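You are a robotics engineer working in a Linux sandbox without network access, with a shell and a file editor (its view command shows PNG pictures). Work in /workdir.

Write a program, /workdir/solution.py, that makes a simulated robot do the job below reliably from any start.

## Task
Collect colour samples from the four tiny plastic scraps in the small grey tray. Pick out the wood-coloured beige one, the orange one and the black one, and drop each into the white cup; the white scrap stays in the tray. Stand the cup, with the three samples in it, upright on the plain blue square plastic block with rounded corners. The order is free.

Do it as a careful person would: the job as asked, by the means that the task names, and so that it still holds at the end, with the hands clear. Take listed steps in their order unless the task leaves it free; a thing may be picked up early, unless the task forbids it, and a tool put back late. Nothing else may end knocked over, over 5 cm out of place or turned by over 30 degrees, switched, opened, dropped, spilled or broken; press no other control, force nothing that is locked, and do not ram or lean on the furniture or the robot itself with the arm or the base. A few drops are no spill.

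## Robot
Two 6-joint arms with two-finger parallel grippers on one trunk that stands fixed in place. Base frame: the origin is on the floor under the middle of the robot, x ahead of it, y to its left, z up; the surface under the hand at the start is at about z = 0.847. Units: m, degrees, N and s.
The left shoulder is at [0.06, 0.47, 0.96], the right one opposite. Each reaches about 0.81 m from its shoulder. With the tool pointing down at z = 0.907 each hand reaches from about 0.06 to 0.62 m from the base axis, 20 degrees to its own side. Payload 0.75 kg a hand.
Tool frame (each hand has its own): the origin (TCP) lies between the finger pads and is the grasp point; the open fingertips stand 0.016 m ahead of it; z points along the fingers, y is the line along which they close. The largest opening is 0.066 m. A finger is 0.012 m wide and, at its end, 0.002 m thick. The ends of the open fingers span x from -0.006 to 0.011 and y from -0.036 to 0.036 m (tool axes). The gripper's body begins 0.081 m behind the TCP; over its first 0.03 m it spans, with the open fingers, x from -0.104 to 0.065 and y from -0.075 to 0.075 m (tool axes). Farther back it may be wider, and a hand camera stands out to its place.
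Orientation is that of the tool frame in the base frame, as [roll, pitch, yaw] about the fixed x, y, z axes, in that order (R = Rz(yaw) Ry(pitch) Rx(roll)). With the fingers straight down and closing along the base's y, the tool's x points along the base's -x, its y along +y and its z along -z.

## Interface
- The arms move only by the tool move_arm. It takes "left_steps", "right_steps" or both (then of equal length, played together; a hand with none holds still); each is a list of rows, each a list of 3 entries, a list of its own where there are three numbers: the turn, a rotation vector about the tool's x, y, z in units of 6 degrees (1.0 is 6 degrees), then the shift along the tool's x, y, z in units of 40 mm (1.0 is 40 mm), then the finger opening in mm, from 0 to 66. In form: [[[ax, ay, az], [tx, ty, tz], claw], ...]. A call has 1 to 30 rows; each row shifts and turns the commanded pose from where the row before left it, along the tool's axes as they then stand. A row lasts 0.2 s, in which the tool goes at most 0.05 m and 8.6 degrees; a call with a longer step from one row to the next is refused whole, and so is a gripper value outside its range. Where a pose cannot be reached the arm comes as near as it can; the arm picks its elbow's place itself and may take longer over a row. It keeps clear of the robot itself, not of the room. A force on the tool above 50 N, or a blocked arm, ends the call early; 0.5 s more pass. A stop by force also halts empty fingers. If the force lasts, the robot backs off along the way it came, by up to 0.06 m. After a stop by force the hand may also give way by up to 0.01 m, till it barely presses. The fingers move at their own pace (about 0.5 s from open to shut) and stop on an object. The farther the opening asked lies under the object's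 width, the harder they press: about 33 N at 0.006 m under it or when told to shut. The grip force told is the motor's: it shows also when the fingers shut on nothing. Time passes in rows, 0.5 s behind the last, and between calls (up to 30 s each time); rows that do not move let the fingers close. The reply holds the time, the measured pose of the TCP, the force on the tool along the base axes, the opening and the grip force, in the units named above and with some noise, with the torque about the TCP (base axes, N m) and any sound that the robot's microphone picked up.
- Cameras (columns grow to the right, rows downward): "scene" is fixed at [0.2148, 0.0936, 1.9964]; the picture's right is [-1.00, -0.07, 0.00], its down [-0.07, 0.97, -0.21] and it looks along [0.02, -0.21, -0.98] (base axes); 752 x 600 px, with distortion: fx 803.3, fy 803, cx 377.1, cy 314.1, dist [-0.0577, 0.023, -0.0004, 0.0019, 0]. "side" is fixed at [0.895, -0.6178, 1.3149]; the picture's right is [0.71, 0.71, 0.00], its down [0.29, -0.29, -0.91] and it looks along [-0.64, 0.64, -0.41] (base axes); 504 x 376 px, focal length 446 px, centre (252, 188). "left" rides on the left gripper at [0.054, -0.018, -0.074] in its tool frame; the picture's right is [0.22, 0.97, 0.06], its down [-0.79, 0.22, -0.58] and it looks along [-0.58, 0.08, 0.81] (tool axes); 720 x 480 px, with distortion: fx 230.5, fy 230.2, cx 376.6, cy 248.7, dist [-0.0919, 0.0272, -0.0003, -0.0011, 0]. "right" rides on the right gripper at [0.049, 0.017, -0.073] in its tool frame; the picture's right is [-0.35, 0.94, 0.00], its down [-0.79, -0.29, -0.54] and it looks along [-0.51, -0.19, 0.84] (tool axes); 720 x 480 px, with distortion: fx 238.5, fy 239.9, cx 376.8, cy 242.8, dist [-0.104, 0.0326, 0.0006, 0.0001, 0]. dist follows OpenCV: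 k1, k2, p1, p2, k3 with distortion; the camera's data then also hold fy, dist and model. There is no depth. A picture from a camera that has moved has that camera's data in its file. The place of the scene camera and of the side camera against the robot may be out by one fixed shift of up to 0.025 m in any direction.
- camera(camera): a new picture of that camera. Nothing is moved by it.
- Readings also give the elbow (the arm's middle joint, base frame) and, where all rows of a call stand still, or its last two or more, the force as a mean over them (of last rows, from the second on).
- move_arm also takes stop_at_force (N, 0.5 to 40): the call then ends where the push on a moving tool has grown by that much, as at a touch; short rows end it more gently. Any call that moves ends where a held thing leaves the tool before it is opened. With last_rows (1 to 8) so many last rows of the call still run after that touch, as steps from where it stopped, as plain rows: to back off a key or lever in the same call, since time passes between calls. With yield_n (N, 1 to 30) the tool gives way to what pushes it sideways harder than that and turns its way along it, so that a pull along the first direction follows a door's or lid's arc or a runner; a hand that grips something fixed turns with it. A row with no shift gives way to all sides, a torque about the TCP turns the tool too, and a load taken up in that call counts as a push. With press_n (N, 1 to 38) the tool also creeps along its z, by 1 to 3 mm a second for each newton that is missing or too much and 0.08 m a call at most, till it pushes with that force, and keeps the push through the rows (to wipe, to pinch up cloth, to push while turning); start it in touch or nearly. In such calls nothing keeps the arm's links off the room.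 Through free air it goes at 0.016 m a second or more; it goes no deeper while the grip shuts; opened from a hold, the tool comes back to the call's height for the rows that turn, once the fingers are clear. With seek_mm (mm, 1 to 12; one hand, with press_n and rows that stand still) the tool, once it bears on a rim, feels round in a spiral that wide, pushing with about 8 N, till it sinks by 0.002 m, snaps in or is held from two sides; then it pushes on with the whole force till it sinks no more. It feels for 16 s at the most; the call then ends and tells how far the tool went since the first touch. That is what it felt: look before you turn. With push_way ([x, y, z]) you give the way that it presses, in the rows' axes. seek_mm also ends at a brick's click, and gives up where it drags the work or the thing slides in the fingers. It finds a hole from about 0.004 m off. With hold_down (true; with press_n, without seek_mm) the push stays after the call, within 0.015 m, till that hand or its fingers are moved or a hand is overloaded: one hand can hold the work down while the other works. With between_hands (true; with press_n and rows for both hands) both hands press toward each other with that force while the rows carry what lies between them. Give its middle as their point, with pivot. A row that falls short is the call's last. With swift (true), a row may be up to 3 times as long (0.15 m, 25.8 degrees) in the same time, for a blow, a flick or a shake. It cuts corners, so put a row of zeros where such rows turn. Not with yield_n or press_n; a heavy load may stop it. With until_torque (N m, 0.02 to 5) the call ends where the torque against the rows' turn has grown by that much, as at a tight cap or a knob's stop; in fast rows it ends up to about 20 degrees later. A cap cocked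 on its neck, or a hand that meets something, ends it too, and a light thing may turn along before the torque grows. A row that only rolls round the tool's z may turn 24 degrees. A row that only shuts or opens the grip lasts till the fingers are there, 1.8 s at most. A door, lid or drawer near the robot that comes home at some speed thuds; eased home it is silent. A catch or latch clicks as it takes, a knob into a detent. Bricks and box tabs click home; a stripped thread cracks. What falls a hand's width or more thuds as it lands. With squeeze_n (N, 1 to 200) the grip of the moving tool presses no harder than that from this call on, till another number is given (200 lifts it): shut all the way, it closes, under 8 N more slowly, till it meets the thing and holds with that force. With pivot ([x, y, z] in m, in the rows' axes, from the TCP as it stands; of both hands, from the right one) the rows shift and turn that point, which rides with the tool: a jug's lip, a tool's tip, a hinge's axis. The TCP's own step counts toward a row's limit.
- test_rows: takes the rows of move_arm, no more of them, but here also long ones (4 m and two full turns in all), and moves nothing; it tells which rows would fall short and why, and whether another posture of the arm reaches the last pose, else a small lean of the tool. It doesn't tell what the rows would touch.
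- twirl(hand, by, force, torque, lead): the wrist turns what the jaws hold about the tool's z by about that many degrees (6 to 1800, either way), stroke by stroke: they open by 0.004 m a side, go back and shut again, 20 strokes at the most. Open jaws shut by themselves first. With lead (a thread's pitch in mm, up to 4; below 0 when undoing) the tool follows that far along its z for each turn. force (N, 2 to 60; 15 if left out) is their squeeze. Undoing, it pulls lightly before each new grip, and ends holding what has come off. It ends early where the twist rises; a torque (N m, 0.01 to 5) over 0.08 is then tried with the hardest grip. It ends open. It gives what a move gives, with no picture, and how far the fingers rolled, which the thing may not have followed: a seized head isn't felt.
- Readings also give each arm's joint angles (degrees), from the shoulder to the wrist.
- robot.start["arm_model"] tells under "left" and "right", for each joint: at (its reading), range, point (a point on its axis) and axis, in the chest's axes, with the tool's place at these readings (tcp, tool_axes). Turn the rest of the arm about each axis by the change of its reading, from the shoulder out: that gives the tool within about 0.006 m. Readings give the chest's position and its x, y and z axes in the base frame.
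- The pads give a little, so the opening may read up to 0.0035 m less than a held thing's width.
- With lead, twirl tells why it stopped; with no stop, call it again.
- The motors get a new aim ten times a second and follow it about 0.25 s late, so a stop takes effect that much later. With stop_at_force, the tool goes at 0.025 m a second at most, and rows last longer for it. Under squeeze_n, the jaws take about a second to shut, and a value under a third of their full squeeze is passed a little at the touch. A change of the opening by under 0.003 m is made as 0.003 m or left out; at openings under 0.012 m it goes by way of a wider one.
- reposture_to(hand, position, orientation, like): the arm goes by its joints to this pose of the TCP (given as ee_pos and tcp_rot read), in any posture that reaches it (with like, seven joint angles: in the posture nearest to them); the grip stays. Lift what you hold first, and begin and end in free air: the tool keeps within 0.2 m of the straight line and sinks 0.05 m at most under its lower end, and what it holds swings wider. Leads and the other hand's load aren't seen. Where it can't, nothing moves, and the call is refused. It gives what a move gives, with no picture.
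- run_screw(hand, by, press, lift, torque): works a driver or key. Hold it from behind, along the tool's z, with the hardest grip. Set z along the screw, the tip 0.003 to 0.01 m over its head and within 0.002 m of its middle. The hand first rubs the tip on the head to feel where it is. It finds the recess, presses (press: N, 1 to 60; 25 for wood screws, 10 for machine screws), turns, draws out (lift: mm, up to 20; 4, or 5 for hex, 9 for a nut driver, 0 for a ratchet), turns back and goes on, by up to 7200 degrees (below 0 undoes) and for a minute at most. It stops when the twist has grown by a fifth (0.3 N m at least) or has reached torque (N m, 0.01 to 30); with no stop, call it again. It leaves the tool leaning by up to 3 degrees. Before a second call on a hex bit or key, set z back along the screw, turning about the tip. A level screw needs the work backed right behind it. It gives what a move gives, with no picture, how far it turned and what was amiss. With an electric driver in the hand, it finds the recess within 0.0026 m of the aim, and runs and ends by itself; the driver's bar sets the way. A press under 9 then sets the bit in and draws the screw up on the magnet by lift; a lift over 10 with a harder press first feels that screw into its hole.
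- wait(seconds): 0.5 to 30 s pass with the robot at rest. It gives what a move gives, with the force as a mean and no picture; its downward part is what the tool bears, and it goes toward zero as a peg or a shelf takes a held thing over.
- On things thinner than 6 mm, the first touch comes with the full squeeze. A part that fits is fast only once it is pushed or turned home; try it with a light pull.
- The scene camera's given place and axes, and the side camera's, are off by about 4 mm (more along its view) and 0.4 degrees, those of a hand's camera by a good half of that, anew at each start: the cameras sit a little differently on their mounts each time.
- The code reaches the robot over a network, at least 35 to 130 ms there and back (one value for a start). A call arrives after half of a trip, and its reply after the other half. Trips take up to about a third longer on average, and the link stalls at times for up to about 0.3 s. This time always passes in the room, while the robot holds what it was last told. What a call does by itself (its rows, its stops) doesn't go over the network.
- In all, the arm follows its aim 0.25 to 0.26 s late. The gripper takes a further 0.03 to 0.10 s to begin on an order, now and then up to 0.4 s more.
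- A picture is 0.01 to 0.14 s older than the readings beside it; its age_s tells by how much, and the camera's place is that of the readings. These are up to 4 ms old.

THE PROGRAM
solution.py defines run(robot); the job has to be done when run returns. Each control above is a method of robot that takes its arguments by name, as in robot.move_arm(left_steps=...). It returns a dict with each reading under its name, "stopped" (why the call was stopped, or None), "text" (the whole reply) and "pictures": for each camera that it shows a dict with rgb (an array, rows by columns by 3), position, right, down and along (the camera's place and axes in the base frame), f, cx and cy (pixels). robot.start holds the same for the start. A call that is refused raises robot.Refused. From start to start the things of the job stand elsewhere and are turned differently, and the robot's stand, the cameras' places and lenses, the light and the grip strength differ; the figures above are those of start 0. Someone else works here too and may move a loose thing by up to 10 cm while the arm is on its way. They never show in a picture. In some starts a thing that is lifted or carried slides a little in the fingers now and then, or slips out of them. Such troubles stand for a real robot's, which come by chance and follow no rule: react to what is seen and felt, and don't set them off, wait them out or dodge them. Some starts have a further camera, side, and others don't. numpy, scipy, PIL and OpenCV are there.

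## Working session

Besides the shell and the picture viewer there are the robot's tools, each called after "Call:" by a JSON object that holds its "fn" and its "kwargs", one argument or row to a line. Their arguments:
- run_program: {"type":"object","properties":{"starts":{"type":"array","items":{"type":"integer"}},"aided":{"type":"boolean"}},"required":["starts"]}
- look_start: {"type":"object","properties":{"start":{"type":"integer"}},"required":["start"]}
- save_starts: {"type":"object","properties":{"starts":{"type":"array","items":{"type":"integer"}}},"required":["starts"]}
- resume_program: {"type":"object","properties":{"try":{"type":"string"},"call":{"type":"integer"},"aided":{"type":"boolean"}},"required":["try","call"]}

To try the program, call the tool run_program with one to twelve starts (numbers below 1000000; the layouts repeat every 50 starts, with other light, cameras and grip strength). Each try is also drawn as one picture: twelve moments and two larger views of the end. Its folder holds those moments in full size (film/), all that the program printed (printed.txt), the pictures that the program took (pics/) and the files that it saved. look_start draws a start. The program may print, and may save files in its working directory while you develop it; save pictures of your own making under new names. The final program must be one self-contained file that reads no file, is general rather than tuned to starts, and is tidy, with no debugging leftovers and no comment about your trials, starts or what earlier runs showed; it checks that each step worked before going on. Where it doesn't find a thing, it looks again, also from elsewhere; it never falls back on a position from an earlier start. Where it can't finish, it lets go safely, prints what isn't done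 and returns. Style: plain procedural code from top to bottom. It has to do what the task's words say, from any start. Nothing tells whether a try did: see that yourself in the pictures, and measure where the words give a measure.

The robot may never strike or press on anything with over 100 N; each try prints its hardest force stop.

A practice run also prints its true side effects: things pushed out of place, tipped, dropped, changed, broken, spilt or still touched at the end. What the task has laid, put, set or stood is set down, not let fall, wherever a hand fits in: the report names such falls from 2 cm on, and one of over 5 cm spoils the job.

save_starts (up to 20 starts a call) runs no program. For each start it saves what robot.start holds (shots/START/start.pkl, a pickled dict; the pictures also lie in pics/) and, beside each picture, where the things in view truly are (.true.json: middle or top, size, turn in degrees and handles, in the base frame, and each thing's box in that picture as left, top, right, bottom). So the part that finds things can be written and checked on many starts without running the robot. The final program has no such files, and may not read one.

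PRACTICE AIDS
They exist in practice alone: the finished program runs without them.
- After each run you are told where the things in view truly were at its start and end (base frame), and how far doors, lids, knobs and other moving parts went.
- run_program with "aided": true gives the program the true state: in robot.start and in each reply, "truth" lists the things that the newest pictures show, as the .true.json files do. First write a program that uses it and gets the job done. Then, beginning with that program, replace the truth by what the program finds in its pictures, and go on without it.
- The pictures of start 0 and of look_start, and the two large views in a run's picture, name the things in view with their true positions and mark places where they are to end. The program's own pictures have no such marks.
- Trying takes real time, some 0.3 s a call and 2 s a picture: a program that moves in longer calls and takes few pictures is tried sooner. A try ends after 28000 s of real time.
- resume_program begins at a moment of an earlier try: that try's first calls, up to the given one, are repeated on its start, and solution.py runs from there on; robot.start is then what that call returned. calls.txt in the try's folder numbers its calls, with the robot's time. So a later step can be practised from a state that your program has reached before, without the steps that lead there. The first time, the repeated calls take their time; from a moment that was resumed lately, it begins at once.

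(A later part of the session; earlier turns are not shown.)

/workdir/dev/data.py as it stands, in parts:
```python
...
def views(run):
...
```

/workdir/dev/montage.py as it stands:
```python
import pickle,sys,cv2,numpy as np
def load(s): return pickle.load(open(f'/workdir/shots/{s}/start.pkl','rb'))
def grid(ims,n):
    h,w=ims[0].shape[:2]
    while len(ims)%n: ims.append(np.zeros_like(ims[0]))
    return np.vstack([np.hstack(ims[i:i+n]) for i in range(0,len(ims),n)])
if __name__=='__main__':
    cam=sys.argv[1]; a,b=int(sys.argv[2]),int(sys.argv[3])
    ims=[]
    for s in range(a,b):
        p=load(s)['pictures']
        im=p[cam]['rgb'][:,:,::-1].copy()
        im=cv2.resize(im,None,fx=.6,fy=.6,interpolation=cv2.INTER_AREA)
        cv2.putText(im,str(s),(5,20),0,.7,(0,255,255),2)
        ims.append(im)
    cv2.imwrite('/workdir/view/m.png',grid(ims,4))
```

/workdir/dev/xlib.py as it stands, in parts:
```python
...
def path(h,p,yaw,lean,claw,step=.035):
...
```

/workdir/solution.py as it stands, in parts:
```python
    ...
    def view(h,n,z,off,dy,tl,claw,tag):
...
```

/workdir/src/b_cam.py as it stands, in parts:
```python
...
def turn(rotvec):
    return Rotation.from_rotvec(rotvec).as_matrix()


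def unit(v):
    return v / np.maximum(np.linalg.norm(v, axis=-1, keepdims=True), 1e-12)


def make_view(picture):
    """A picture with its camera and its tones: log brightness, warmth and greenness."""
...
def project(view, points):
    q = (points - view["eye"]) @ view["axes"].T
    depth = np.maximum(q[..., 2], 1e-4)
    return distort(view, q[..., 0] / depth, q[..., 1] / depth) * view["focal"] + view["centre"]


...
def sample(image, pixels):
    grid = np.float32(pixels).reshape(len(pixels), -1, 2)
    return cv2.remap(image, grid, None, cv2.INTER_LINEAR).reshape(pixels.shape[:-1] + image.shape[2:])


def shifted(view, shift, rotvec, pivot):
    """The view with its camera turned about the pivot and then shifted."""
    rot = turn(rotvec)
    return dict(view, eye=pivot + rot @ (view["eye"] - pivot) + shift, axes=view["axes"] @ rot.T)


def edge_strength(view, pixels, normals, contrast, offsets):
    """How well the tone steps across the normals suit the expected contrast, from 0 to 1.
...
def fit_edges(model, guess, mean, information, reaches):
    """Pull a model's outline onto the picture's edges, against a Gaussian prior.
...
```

```bash
cd /workdir && cat > src/c_fingers.py <<'E'


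# ---------------------------------------------------------------- fingers

TIP = np.array([0.0033, 0.0, 0.016])    # middle of the fingertips in the tool frame


def finger_edge(back, side, opening, camera_side, outer):
    """Points on one long edge of a wedge-shaped finger, so far back from its tip."""
    x = 0.0078 + 0.206 * back if camera_side else -0.0009 - 0.355 * back
    if camera_side:
        x = x + np.clip(back - 0.054, 0, 0.008)
    y = np.minimum(0.0018 + 0.427 * back, 0.028) if outer else 0.095 * back - 0.0001
    return np.stack([x, side * (opening / 2 + y), TIP[2] - back], -1)


def find_camera_mount(view, opening, mean, information):
    """Correct a hand camera's place in the tool frame by the outline of the fingers."""
    back = np.linspace(0.001, 0.046, 16)
    lines = []
    for side in (-1, 1):
        lines += [finger_edge(back, side, opening, True, True),
                  finger_edge(back, side, opening, False, False),
                  np.linspace([0, side * opening / 2, 0.0144], [0.006, side * opening / 2, 0.0144], 5)]
    points = np.vstack(lines)
    along = np.vstack([np.tile(unit(line[-1] - line[0]), (len(line), 1)) for line in lines])
    core = np.sign(points) * [0, opening / 2 + 0.005, 0] + [0.002, 0, -0.005]
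    outward = unit(np.cross(along, points - view["eye"]))
    outward *= np.sign(((points - core) * outward).sum(1))[:, None]
    contrast = np.tile([-1.0, 0, 0], (len(points), 1))

    def model(values, _):
        return shifted(view, values[:3], values[3:], view["eye"]), points, points + 1e-3 * outward, contrast

    return fit_edges(model, mean, mean, information, (20, 12, 8, 5, 3, 2))


def mask_fingers(view, opening):
    """Mark what the fingers hide in a view that is given in the tool frame."""
    hidden = np.zeros(view["free"].shape, np.uint8)
    for side in (-1, 1):
        for start in np.arange(0, 0.075, 0.005):
            back = np.array([start, start + 0.005])
            corners = np.vstack([finger_edge(back, side, opening, a, b) for a in (0, 1) for b in (0, 1)])
            pixels = np.int32(np.clip(project(view, corners), -2000, 2000))
            cv2.fillConvexPoly(hidden, cv2.convexHull(pixels), 1)
    view["free"] = np.float32(1 - cv2.dilate(hidden, np.ones((7, 7), np.uint8)))
E
cat > src/d_things.py <<'E'


# ---------------------------------------------------------------- tray, cup and block

# Sizes are half the length, half the width and the height.
SHAPES = {
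    "tray": {"size": (0.070, 0.045, 0.045), "corner": 0.21, "taper": 1.0, "wall": 0.003},
    "cup": {"size": (0.037, 0.037, 0.075), "corner": 1.0, "taper": 0.8, "wall": 0.0028},
    "block": {"size": (0.055, 0.055, 0.030), "corner": 0.27, "taper": 1.0, "wall": 0.0},
}


def ring(kind, size):
    """Points and outward normals round a thing's top, in its own frame."""
    radius = SHAPES[kind]["corner"] * size[1]
    core = np.array(size[:2]) - radius
    signs = np.array([[1, 1], [-1, 1], [-1, -1], [1, -1], [1, 1]])
    bent, straight = (16, 0) if kind == "cup" else (3, 14)
    points, normals = [], []
    for k in range(4):
        angles = np.pi / 2 * (k + np.r_[(np.arange(bent) + 0.5) / bent, np.ones(straight)])
        share = np.r_[np.zeros(bent), (np.arange(straight) + 0.5) / max(straight, 1)][:, None]
        normals.append(np.stack([np.cos(angles), np.sin(angles)], -1))
        points.append(core * (signs[k] + share * (signs[k + 1] - signs[k])) + radius * normals[-1])
    return np.vstack(points), np.vstack(normals)


def to_room(thing, points):
    return points @ turn(UP * thing["yaw"]).T + thing["foot"]


def to_thing(thing, points):
    return (points - thing["foot"]) @ turn(UP * thing["yaw"])


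def raised(points, height):
    return np.concatenate([points, np.full(points.shape[:-1] + (1,), height)], -1)


def outline(thing, eye):
    """The edges of a thing that show from an eye given in its own frame."""
    kind, shape = thing["kind"], SHAPES[thing["kind"]]
    flat, normals = ring(kind, thing["size"])
    height = thing["size"][2]
    usual = ring(kind, shape["size"])[0]
    flare = (1 - shape["taper"]) * (eye[2] / shape["size"][2] - 1)
    wall_shows = ((eye[:2] - usual * (1 + flare)) * normals).sum(1) > 0
    against_bench = {"tray": (0, 1, 0.3), "cup": (0.6, 1, 0), "block": (0, 0.6, 0)}[kind]
    against_wall = {"tray": (1, 0, 0), "cup": (0.6, 0.6, 0), "block": (0, 0, 0)}[kind]
    top = ~wall_shows | (kind != "block")
    parts = [(raised(flat, height)[top], normals[top],
              np.where(wall_shows[:, None], against_wall, against_bench)[top]),
             (raised(flat * shape["taper"], 0.001)[wall_shows], normals[wall_shows], (0, 0.6, 0.2))]
    if shape["wall"]:
        parts.append((raised(flat - shape["wall"] * normals, height), normals, (-1, 0, 0)))
    points = np.vstack([part[0] for part in parts])
    beyond = points + 1e-3 * raised(np.vstack([part[1] for part in parts]), 0.0)
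    contrast = np.vstack([np.broadcast_to(part[2], (len(part[0]), 3)) for part in parts])
    return to_room(thing, points), to_room(thing, beyond), contrast
E
cat > dev/common.py <<'E'
import sys; sys.path.insert(0,'/workdir/dev')
import glob
for _f in sorted(glob.glob('/workdir/src/*.py')): exec(compile(open(_f).read(),_f,'exec'))
from montage import load,grid; from data import views; import os,pickle,json,time
np.set_printoptions(precision=1,suppress=True,linewidth=200)
def readpose(st,h): return np.array(st[h+'_ee_pos']),Rotation.from_euler('xyz',st[h+'_tcp_rot'],degrees=True).as_matrix()
def toolview(pic,st,h):
    v=make_view(pic); P,R=readpose(st,h); v['eye']=R.T@(v['eye']-P); v['axes']=v['axes']@R; return v
def mount(st,h):
    return find_camera_mount(toolview(st['pictures'][h],st,h),st[h+'_gripper_width'],np.zeros(6),np.diag(1/np.array([.002]*3+[.004]*3)**2))
def handview(pic,st,h,m):
    v=toolview(pic,st,h); v=shifted(v,m[:3],m[3:],v['eye']); mask_fingers(v,st[h+'_gripper_width']); P,R=readpose(st,h)
    v['eye']=P+R@v['eye']; v['axes']=v['axes']@R.T; v['tcp']=P; return v
NAME={'tray':'scrap tray','cup':'desiccant cup','block':'weighing riser'}
def truething(kind,t):
    s=t['size']; size=np.array([s[0]/2,s[1]/2,s[2]]); 
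    if kind=='cup': size[0]=size[1]
    return dict(kind=kind,foot=np.r_[t['centre'][:2],t['foot_top_z'][0]],yaw=np.radians(t['yaw']),size=size)
def drawn(rgb,view,things,k=1):
    im=cv2.resize(rgb[:,:,::-1].copy(),None,fx=k,fy=k,interpolation=cv2.INTER_CUBIC)
    for t in things:
        for q in project(view,outline(t,to_thing(t,view['eye']))[0]): cv2.circle(im,tuple(np.int32(np.clip((q+.5)*k-.5,-999,9999)*8)),7,(0,0,255),-1,cv2.LINE_AA,3)
    return im
def crop(im,c,w,h): 
    return cv2.getRectSubPix(im,(w,h),(float(round(c[0]))+.5,float(round(c[1]))+.5))
E
cat > dev/err1.py <<'E'
from common import *
ims=[]
for s in (1,5,7,8):
    st0=load(s); M={h:mount(st0,h)[0] for h in ('left','right')}
    n=0
    for v in views(f'006_start{s}'):
        if v['tag'] not in NAME: continue
        h=v['cam']; w=handview(v['pic'],v['st'],h,M[h]); t=truething(v['tag'],v['TR'][NAME[v['tag']]])
        def model(x,like): 
            return (shifted(w,x[:3],x[3:],w['tcp']),)+outline(t,to_thing(t,shifted(w,like[:3],like[3:],w['tcp'])['eye']))
        I=np.diag(1/np.array([.012]*3+[.06]*3)**2); rng=np.random.default_rng(0)
        res=[fit_edges(model,rng.normal(size=6)*([.008]*3+[.02]*3),np.zeros(6),I,(25,16,10,6,4,3,2)) for k in range(6)]
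        x,tot,q,vis=max(res,key=lambda r:r[2]); sd=np.sqrt(np.diag(np.linalg.inv(tot)))
        P,R=readpose(v['st'],h); j=v['st'][h+'_joint angles']; A=turn(UP*np.radians(j[0])*(1 if h=='right' else -1))
        print(s,h[0],v['tag'][:3],'%.2f %.2f'%(q,vis),'d',A.T@x[:3]*1e3,'r',np.degrees(A.T@x[3:]),'sd %.1f %.1f'%(sd[:3].max()*1e3,np.degrees(sd[3:].max())),np.int32(j)[[0,1,3,4,5,6]])
        n+=1
        if n in (4,7,12): w2=model(x,x)[0]; ims.append(crop(drawn(v['pic']['rgb'],w2,[t],2),2*project(w2,t['foot']+UP*t['size'][2]*.8),600,400))
cv2.imwrite('/workdir/view/m.png',grid(ims,3))
E
cd dev && time python3 err1.py
```

```text
1 r tra 1.00 1.00 d [0.6 4.2 2.2] r [ 0.9 -0.7  2.8] sd 2.8 1.1 [34  1 95  0 82  0]
1 r tra 0.98 0.87 d [0.7 3.4 2.3] r [ 1.  -0.5  2.5] sd 2.3 1.2 [ 32  -3 109   0  68  31]
1 r tra 1.00 0.74 d [0.2 2.4 2.3] r [ 1.4 -0.3  2.5] sd 2.3 1.6 [ 35  -2 110  -2  68 -58]
1 r tra 0.95 0.79 d [1.8 1.4 3.6] r [ 1.1 -0.5  2.5] sd 1.7 1.4 [ 26  -2 115  11  64 -87]
1 r tra 1.00 0.80 d [0.9 2.1 3.6] r [ 1.1 -1.3  2.5] sd 0.8 0.9 [  27    3  109   11   67 -120]
1 r tra 0.92 0.76 d [0.5 1.9 1.8] r [ 2.2 -0.4  2.3] sd 1.2 0.7 [  38   16   91   -5   83 -125]
1 r cup 0.86 0.74 d [-0.1  2.9 -1.4] r [ 1.8 -0.6  0.2] sd 1.5 2.8 [ 45  39  41  -1 101 -26]
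1 r cup 0.65 0.71 d [ 0.   2.3 -0.7] r [ 1.2 -0.6 -0.1] sd 0.6 2.1 [ 46  36  54   0  85 -36]
1 l cup 0.76 0.87 d [-0.8  2.8 -7.9] r [ 3.1  1.  -0.3] sd 1.1 3.2 [54 42 41  6 58 -8]
1 l cup 0.77 0.75 d [-0.6  3.5 -3.8] r [1.7 2.2 0.1] sd 0.8 1.6 [ 55  43  40   4  72 -28]
1 l cup 0.73 0.61 d [-2.1  2.5 -5.7] r [1.9 2.3 1. ] sd 1.2 1.6 [ 55  45  42  -1  68 -85]
1 l blo 1.00 0.79 d [-5.   4.3  1.1] r [ 1.7  0.8 -2. ] sd 5.4 2.2 [42 32 53  0 98 23]
1 l blo 1.00 0.85 d [-3.2  5.8  1.9] r [ 1.1  1.4 -1.8] sd 4.5 2.1 [ 45  32  57  -3  88 -50]
5 l tra 1.00 0.65 d [ 6.4  0.5 -0.6] r [ 2.3 -0.9 -5.1] sd 4.2 1.9 [49 25 62  0 91  0]
5 l tra 0.99 0.85 d [ 5.4 -2.7 -1.4] r [ 3.4 -1.3 -5.3] sd 1.9 0.9 [49 28 65  3 86 41]
5 l tra 0.99 0.91 d [ 6.3 -4.9  0.7] r [ 4.2 -0.6 -5.8] sd 1.6 0.8 [51 17 87 -1 59 43]
5 l tra 0.99 0.66 d [ 4.1 -2.8 -4.1] r [ 3.3 -1.8 -5.6] sd 1.4 1.1 [  46   31   67   10   84 -103]
5 l tra 0.99 0.55 d [ 4.5 -2.3  0.3] r [ 2.4 -1.8 -6.5] sd 2.5 2.1 [ 51  21  84 -13  75 -93]
5 l tra 0.96 0.57 d [ 7.1 -2.3  0.8] r [ 2.5 -0.1 -6. ] sd 1.3 1.0 [ 50  23  80  -8  77 117]
5 l cup 0.61 0.59 d [ 6.9 -1.2 -0.4] r [ 3.  -1.  -1.7] sd 3.0 3.1 [56 41 41  1 69 -2]
5 l cup 0.67 0.68 d [ 5.3 -6.6 -1.4] r [ 4.9 -0.7  0.4] sd 0.8 2.6 [ 55  45  40  -5  76 -49]
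5 r cup 0.60 1.00 d [ 2.1  8.2 -2.5] r [ 0.5 -3.7 -0.5] sd 2.1 1.7 [45 39 40  5 93 12]
5 r cup 0.79 0.79 d [ 4.8  6.4 -2.8] r [ 0.9 -2.7 -0. ] sd 1.1 2.9 [51 38 46 -1 92 34]
5 r cup 0.60 0.78 d [ 4.7  6.6 -1.5] r [ 0.3 -2.6  1.5] sd 1.4 2.7 [48 35 59  0 82 84]
5 r blo 1.00 0.90 d [ 4.4  5.5 -0.9] r [ 0.9 -1.6 -0.1] sd 4.9 2.0 [36 28 60 -2 94 -4]
5 r blo 1.00 0.93 d [4.  6.1 0.9] r [ 0.6 -1.7 -0.4] sd 3.6 1.8 [ 33  20  78   0  83 -17]
7 l tra 1.00 0.93 d [-3.7  2.2  2.2] r [-3.2  1.4 -0.5] sd 3.5 1.4 [51 23 65  0 90  0]
7 l tra 1.00 0.95 d [-3.5  2.2  1.8] r [-3.2  1.4 -0.2] sd 2.2 1.1 [50 25 69  0 84 24]
7 l tra 0.96 0.69 d [-6.5  1.6  4.5] r [-0.8  0.   0.3] sd 2.8 1.8 [  50   18   84   -3   71 -119]
7 l tra 0.88 0.70 d [-3.3 -0.4  5.2] r [-1.1  1.1 -0.2] sd 1.1 0.9 [  48   26   74   -1   91 -102]
7 l tra 1.00 0.87 d [-4.4  2.   2.6] r [-3.8  1.4  0.3] sd 1.1 0.7 [  54   27   76   -2   88 -125]
7 l tra 0.90 0.88 d [-1.2  1.6  4.6] r [-3.2  2.  -0.2] sd 1.1 0.8 [  50   21   84    6   80 -133]
7 l cup 0.61 1.00 d [-0.1  9.3 -2.5] r [-2.9  1.7  1.1] sd 0.4 0.9 [50 49 39  6 51 11]
7 r cup 0.54 1.00 d [ 2.   1.7 -3.3] r [-1.6 -0.3 -1.2] sd 1.2 2.2 [ 42  39  42  -5  86 -10]
7 r cup 0.45 0.86 d [  2.5   1.7 -11.8] r [-4.3  3.5 -1.1] sd 1.6 3.0 [42 42 42  0 80 77]
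7 r cup 0.68 0.73 d [ 1.7  3.5 -3.7] r [-1.9 -0.4  0.7] sd 0.4 2.1 [ 42  44  43   3  87 -78]
7 r blo 1.00 0.97 d [ 0.8 -0.2 -0. ] r [-1.1 -0.9  1.9] sd 4.3 1.8 [23 31 57  4 96 43]
7 r blo 0.98 0.71 d [1.6 0.8 1.8] r [-1.4 -0.6  2. ] sd 4.4 2.1 [30 19 80  0 81 49]
8 l tra 0.98 0.87 d [ 2.8 -6.9  0.1] r [-0.1 -0.4  2.2] sd 3.4 1.3 [35 24 62  0 92  0]
8 l tra 0.98 0.79 d [ 0.9 -4.6  0.1] r [-1.  -1.   2.5] sd 1.9 1.0 [33 21 76  0 81 40]
8 l tra 0.99 0.74 d [ 1.  -4.4  1.4] r [-1.6 -1.8  2.6] sd 2.6 1.8 [ 36  18  83   3  67 122]
8 l tra 1.00 0.65 d [ 0.9 -4.1  1.3] r [-0.8 -1.2  2.9] sd 1.7 1.3 [27 22 80  9 71 50]
8 l tra 1.00 0.68 d [-0.  -3.1  1. ] r [-1.8 -1.6  2.7] sd 1.4 1.1 [33 28 72  8 72 35]
8 l tra 1.00 0.78 d [ 2.1 -3.5 -1.9] r [-1.9 -1.1  2.1] sd 1.2 1.3 [ 37  35  59 -11  86 125]
8 l cup 0.51 0.62 d [ 2.9 -6.7 -2.3] r [-1.  -0.8  0.1] sd 3.3 3.0 [53 40 41  3 73 -1]
8 l cup 0.68 0.66 d [ 0.8 -4.5 -1.8] r [-2.  -1.1 -1.8] sd 0.6 1.8 [55 43 43  0 77 58]
8 r cup 0.71 0.83 d [ 6.9  0.8 -7.3] r [-3.7  0.1  0.1] sd 1.1 2.7 [54 39 40 -2 94 -5]
8 r cup 0.69 0.77 d [ 6.1  2.2 -8.3] r [-3.9  0.1  0.2] sd 0.8 2.2 [ 52  41  42   4  92 -26]
8 r cup 0.70 0.92 d [ 2.8  0.6 -7.6] r [-4.   0.3 -3.7] sd 0.8 1.3 [48 44 41  6 82 -9]
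8 r blo 0.97 0.85 d [ 3.4 -3.2 -1.7] r [-3.2 -0.2  1.6] sd 5.3 1.9 [39  4 93  3 80 -8]
8 r blo 0.98 0.81 d [ 3.3 -2.8 -0.4] r [-3.2 -0.4  2.1] sd 4.5 1.8 [ 45   4  98   0  75 -28]
real	0m9.637s
user	0m9.468s
sys	0m0.166s
```

View /workdir/view/m.png

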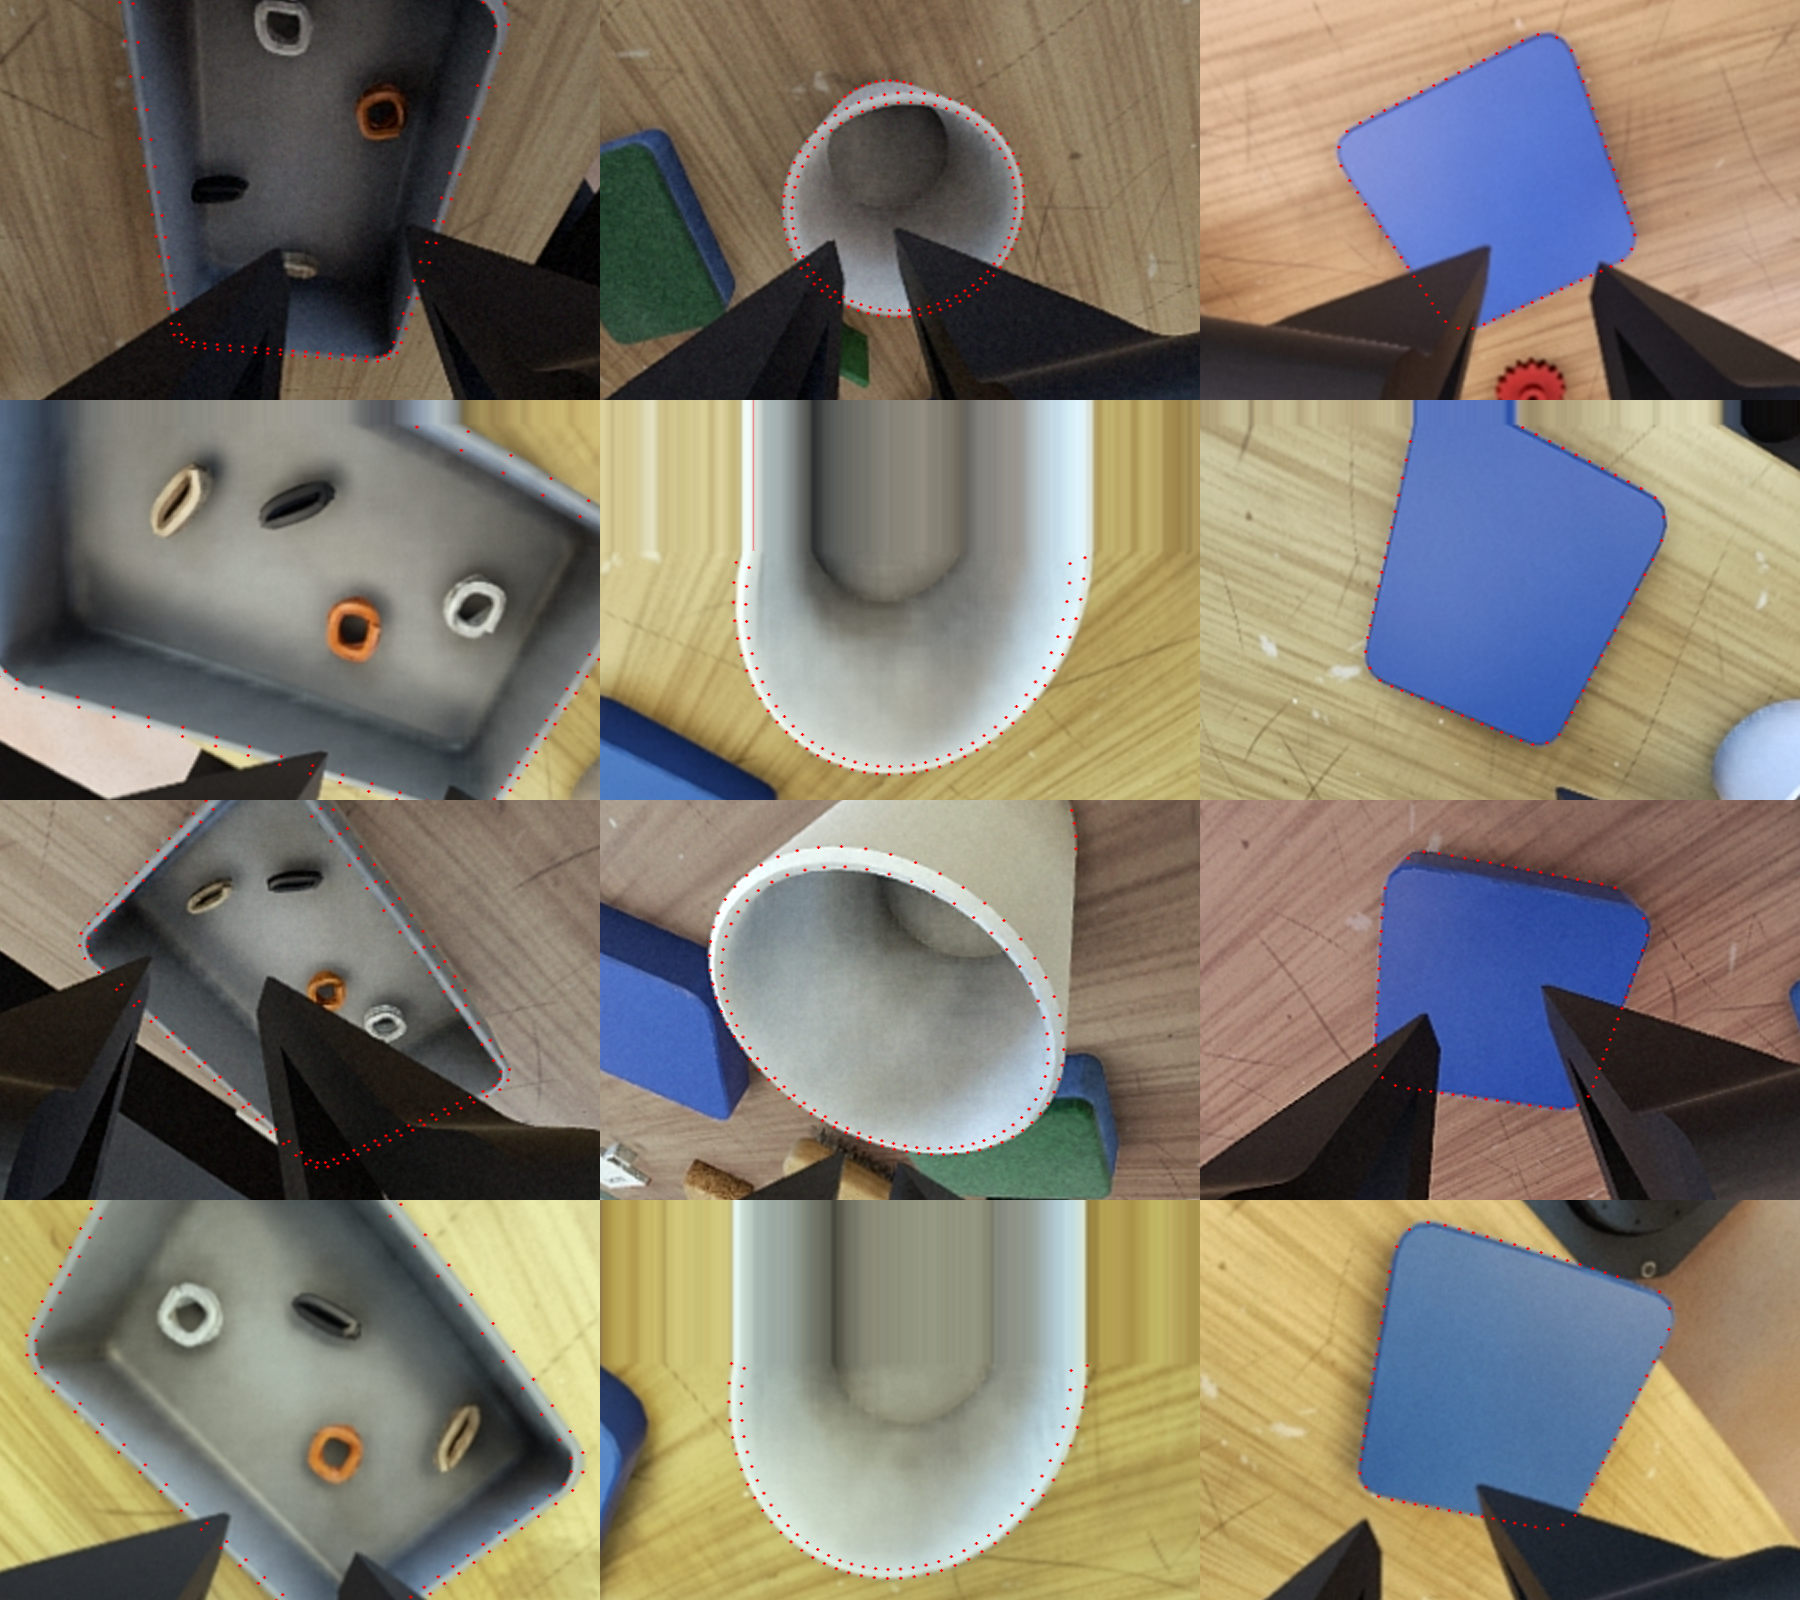

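```bash
cd /workdir/dev && cat > cupshape.py <<'E'
from common import *
ims=[]
for s,idx in ((7,0),(7,3),(8,4),(5,3),(1,0),(1,3)):
    v=[v for v in views(f'006_start{s}') if v['tag']=='cup'][idx]; h=v['cam']
    w=handview(v['pic'],v['st'],h,np.zeros(6)); t=truething('cup',v['TR'][NAME['cup']])
    c=project(w,t['foot']+UP*.06)
    ims.append(cv2.resize(crop(v['pic']['rgb'][:,:,::-1].copy(),c,220,220),None,fx=2,fy=2,interpolation=cv2.INTER_CUBIC))
for s in (7,23):
    st=load(s); t=truething('cup',[t for t in json.load(open(f'/workdir/shots/{s}/pics/000_side.true.json'))['things'] if t['name']==NAME['cup']][0])
    p=st['pictures']['side']; c=project(make_view(p),t['foot']+UP*.05)
    ims.append(cv2.resize(crop(p['rgb'][:,:,::-1].copy(),c,88,88),None,fx=5,fy=5,interpolation=cv2.INTER_CUBIC))
cv2.imwrite('/workdir/view/m.png',grid(ims,4))
P=np.array([load(s)['pictures']['scene']['position'] for s in os.listdir('/workdir/shots')]); print(np.percentile(P*100,[0,5,50,95,100],axis=0))
E
python3 cupshape.py
```

```text
[[ -3.3 -66.2 132.7]
 [ 19.2 -32.4 139.4]
 [ 50.8   3.5 179.1]
 [ 78.   40.7 199.7]
 [ 92.1  65.2 202.2]]
```

View /workdir/view/m.png

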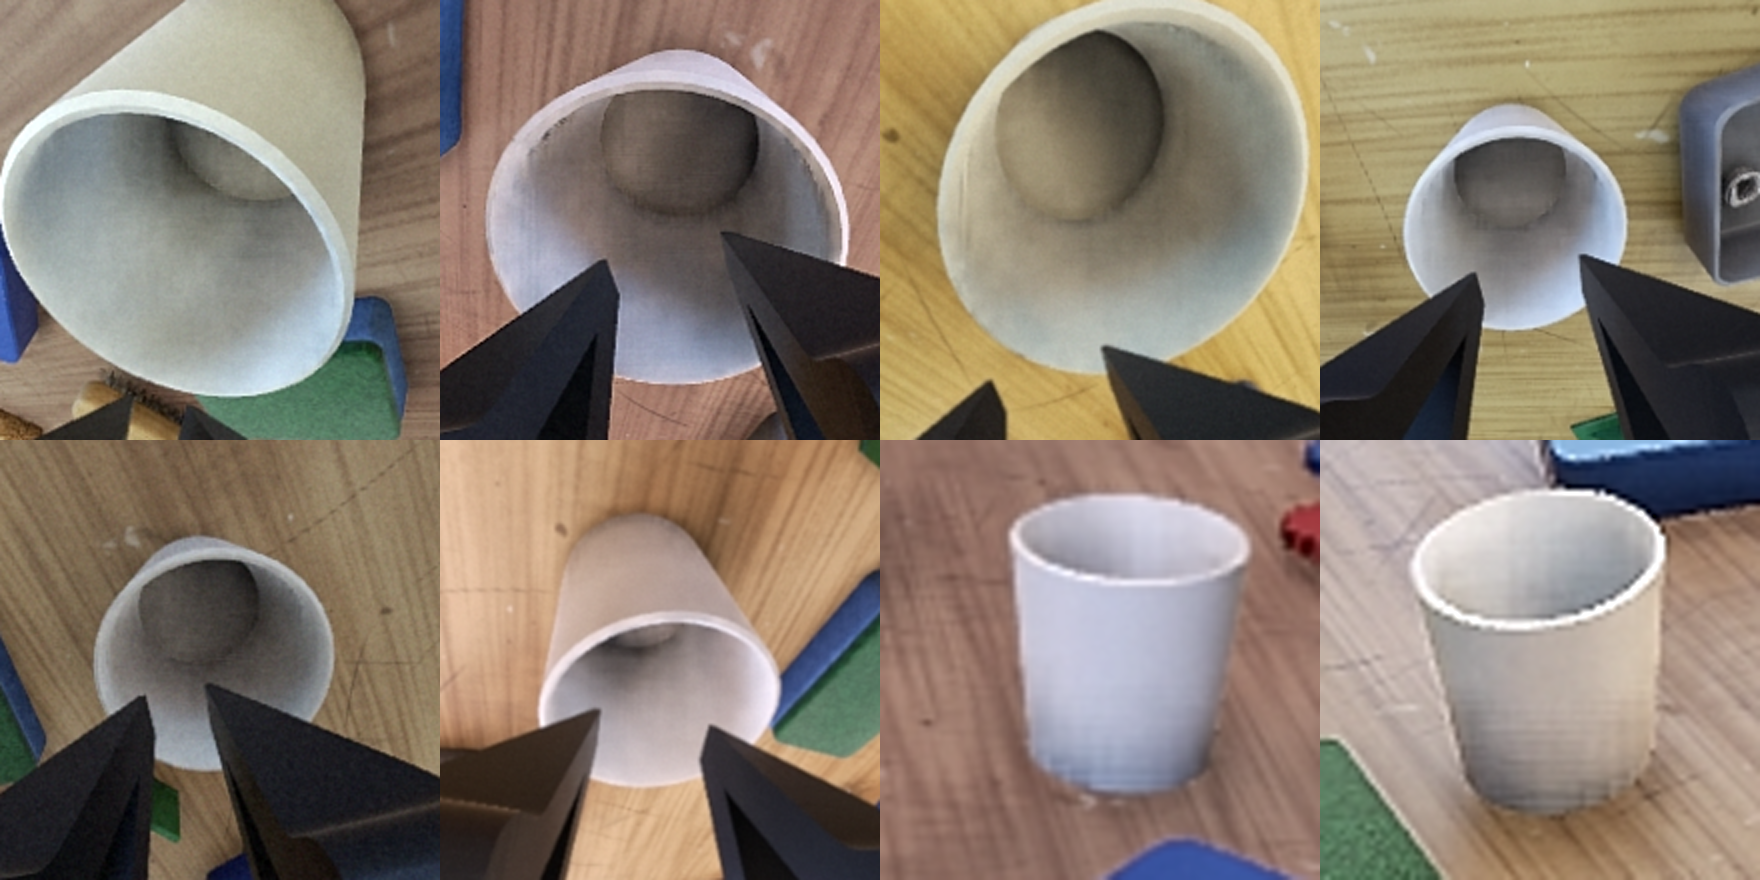

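```bash
cd /workdir && python3 - <<'E'
s=open('src/d_things.py').read()
a=s.index('def outline'); 
s=s[:a]+'''def outline(thing, eye):
    """The edges of a thing that show from an eye given in its own frame."""
    kind, shape = thing["kind"], SHAPES[thing["kind"]]
    flat, normals = ring(kind, thing["size"])
    usual, height = ring(kind, shape["size"])[0], shape["size"][2]
    outward = raised(normals, 0.0)
    flare = (1 - shape["taper"]) * (eye[2] / height - 1)
    facing = ((eye[:2] - usual * (1 + flare)) * normals).sum(1) / max(eye[2] - height, 0.01)
    wall_shows = facing > 0
    lip = shape["lip"] * thing["size"][1]
    rim = raised(flat - lip * normals, thing["size"][2] - lip)
    across = unit(np.cross(np.cross(UP, outward), eye - rim))
    parts = [(rim + lip * across, across, shape["contrast"], ~wall_shows),
             (raised(flat * shape["taper"], 0.001), outward, (0, 0.8, 0.2), wall_shows)]
    if kind != "block":
        parts += [(rim + lip * across, across, (1, 0.3, 0), wall_shows),
                  (rim - lip * across, across, (-1, 0, 0), (facing > -0.15) | (kind == "tray"))]
    if kind == "cup":
        sight = usual * CUP_FLOOR + (eye[:2] - usual * CUP_FLOOR) * height / max(eye[2], height)
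        parts.append((raised(flat * CUP_FLOOR, FLOOR), outward, (-1, 0, 0),
                      np.linalg.norm(sight, axis=1) < 0.85 * shape["size"][0]))
    points = np.vstack([points[shows] for points, _, _, shows in parts])
    beyond = points + 1e-3 * np.vstack([way[shows] for _, way, _, shows in parts])
    contrast = np.vstack([np.tile(contrast, (shows.sum(), 1)) for _, _, contrast, shows in parts])
    return to_room(thing, points), to_room(thing, beyond), contrast
'''
a=s.index('# Sizes'); b=s.index('def ring')
s=s[:a]+'''# A size is half the length, half the width and the height. The radii of the corners and of
# the top edge (lip) are shares of the half width; taper is the foot's width over the top's.
SHAPES = {
    "tray": {"size": (0.070, 0.045, 0.045), "corner": 0.21, "lip": 0.035, "taper": 1.0,
             "contrast": (0, 1, 0.3)},
    "cup": {"size": (0.037, 0.037, 0.075), "corner": 1.0, "lip": 0.04, "taper": 0.8,
            "contrast": (0.6, 1, 0)},
    "block": {"size": (0.055, 0.055, 0.030), "corner": 0.27, "lip": 0.03, "taper": 1.0,
              "contrast": (0, 0.6, 0)},
}
FLOOR = 0.004       # thickness of the tray's and the cup's floor
CUP_FLOOR = 0.73    # radius of the cup's floor over that of its rim


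'''+s[b:]
open('src/d_things.py','w').write(s)
E
cd dev && cat > shapefit.py <<'E'
from common import *
import common
D={k:[] for k in NAME}
for s in (1,5,7,8):
    st0=load(s); M={h:mount(st0,h)[0] for h in ('left','right')}
    for v in views(f'006_start{s}'):
        if v['tag'] in NAME:
            h=v['cam']; D[v['tag']].append([handview(v['pic'],v['st'],h,M[h]),truething(v['tag'],v['TR'][NAME[v['tag']]]),None,(s,h[0])])
I=np.diag(1/np.array([.012]*3+[.06]*3)**2)
def fit(d):
    w,t=d[:2]
    def model(x,like): return (shifted(w,x[:3],x[3:],w['tcp']),)+outline(t,to_thing(t,shifted(w,like[:3],like[3:],w['tcp'])['eye']))
    if d[2] is None:
        rng=np.random.default_rng(0)
        d[2]=max([fit_edges(model,rng.normal(size=6)*([.008]*3+[.02]*3),np.zeros(6),I,(25,16,10,6,4,3,2)) for k in range(6)],key=lambda r:r[2])[0]
    x,tot,q,vis=fit_edges(model,d[2],np.zeros(6),I,(4,3,2,2))
    v,P,B,C=model(x,x); p=project(v,P); n=unit(project(v,B)-p)
    return edge_strength(v,p,n,C,np.zeros(1)).sum()/(sample(v['free'],p)>.99).sum(),q,x,tot
def score(k): return np.mean([fit(d)[0] for d in D[k]])
def setp(k,p,v):
    if p=='floor': common.CUP_FLOOR=v
    else: SHAPES[k][p]=v
for rep in range(2):
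  for k,p,vals in (('cup','floor',np.arange(.68,.80,.01)),('cup','taper',np.arange(.76,.86,.01)),('cup','lip',np.arange(.025,.06,.005)),('tray','corner',np.arange(.15,.33,.02)),('tray','lip',np.arange(.02,.05,.005)),('tray','taper',np.arange(.94,1.03,.015)),('block','corner',np.arange(.2,.36,.02)),('block','lip',np.arange(0,.12,.02)),('block','taper',np.arange(.96,1.04,.01))):
    sc=[]
    for v in vals: setp(k,p,v); sc.append(score(k))
    setp(k,p,vals[np.argmax(sc)])
    if rep: print(k,p,round(vals[np.argmax(sc)],3),np.int32(np.array(sc)*1000))
for d in D['cup']:
    _,q,x,tot=fit(d); print(d[3],'%.2f'%q,x[:3]*1e3,np.degrees(x[3:5]),np.degrees(np.sqrt(np.diag(np.linalg.inv(tot))))[3:5])
E
time python3 shapefit.py
```

```text
cup floor 0.75 [505 515 527 534 537 537 539 539 534 530 529 529]
cup taper 0.81 [530 530 532 534 537 539 538 537 535 532]
cup lip 0.045 [500 510 524 536 539 535 527]
tray corner 0.21 [567 583 592 597 597 591 586 579 573]
tray lip 0.03 [561 593 597 576 541 503]
tray taper 1.0 [592 593 595 597 597 593 584]
block corner 0.22 [717 724 718 717 711 713 702 697]
block lip 0.02 [724 724 722 722 722 722]
block taper 1.02 [715 716 717 720 720 721 724 718 711]
(1, 'r') 0.89 [-1.   2.1 -2.9] [1.7 1.9] [0.4 0.4]
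(1, 'r') 0.77 [-1.8  2.  -1.8] [0.9 0.3] [0.3 0.5]
(1, 'l') 0.85 [ 3.6  0.8 -8.8] [ 3.7 -0.6] [0.5 0.4]
(1, 'l') 0.90 [ 2.2  1.8 -5.1] [ 3.1 -0.4] [0.3 0.5]
(1, 'l') 0.87 [ 1.1  2.4 -6.7] [ 3.5 -0.4] [0.4 0.5]
(5, 'l') 0.89 [ 0.1 -9.7 -4.2] [ 1.9 -4.8] [0.7 0.6]
(5, 'l') 0.84 [-2.7 -8.6 -2.4] [ 2.6 -4.1] [0.3 0.4]
(5, 'r') 0.79 [-5.1  8.1 -3.5] [ 2.5 -2.7] [0.6 0.4]
(5, 'r') 0.90 [-1.5  8.6 -3.8] [ 1.7 -0.6] [0.6 0.4]
(5, 'r') 0.80 [-1.7  7.  -2.8] [3.2 0.4] [0.4 0.3]
(7, 'l') 0.77 [ 7.3  5.8 -3.5] [-0.4  3.4] [0.3 0.3]
(7, 'r') 0.75 [ 0.4  3.9 -4.7] [-1.5 -1.3] [0.4 0.5]
(7, 'r') 0.72 [ 1.5  0.5 -4.9] [ 0.6 -0.7] [0.4 0.4]
(7, 'r') 0.84 [-0.8  4.4 -4.5] [-1.7 -1. ] [0.3 0.4]
(8, 'l') 0.86 [-1.  -7.3 -4.3] [-0.9  2. ] [0.6 0.5]
(8, 'l') 0.70 [-2.1 -3.2 -3.3] [-2.   1.5] [0.4 0.3]
(8, 'r') 0.82 [ 4.1  5.9 -8.4] [-1.9 -2.4] [0.5 0.4]
(8, 'r') 0.86 [ 2.8  6.3 -9.2] [-2.4 -2.2] [0.4 0.4]
(8, 'r') 0.85 [ 1.7  3.1 -9.1] [-2.7 -2.1] [0.3 0.3]
real	0m54.113s
user	0m53.325s
sys	0m0.330s
```

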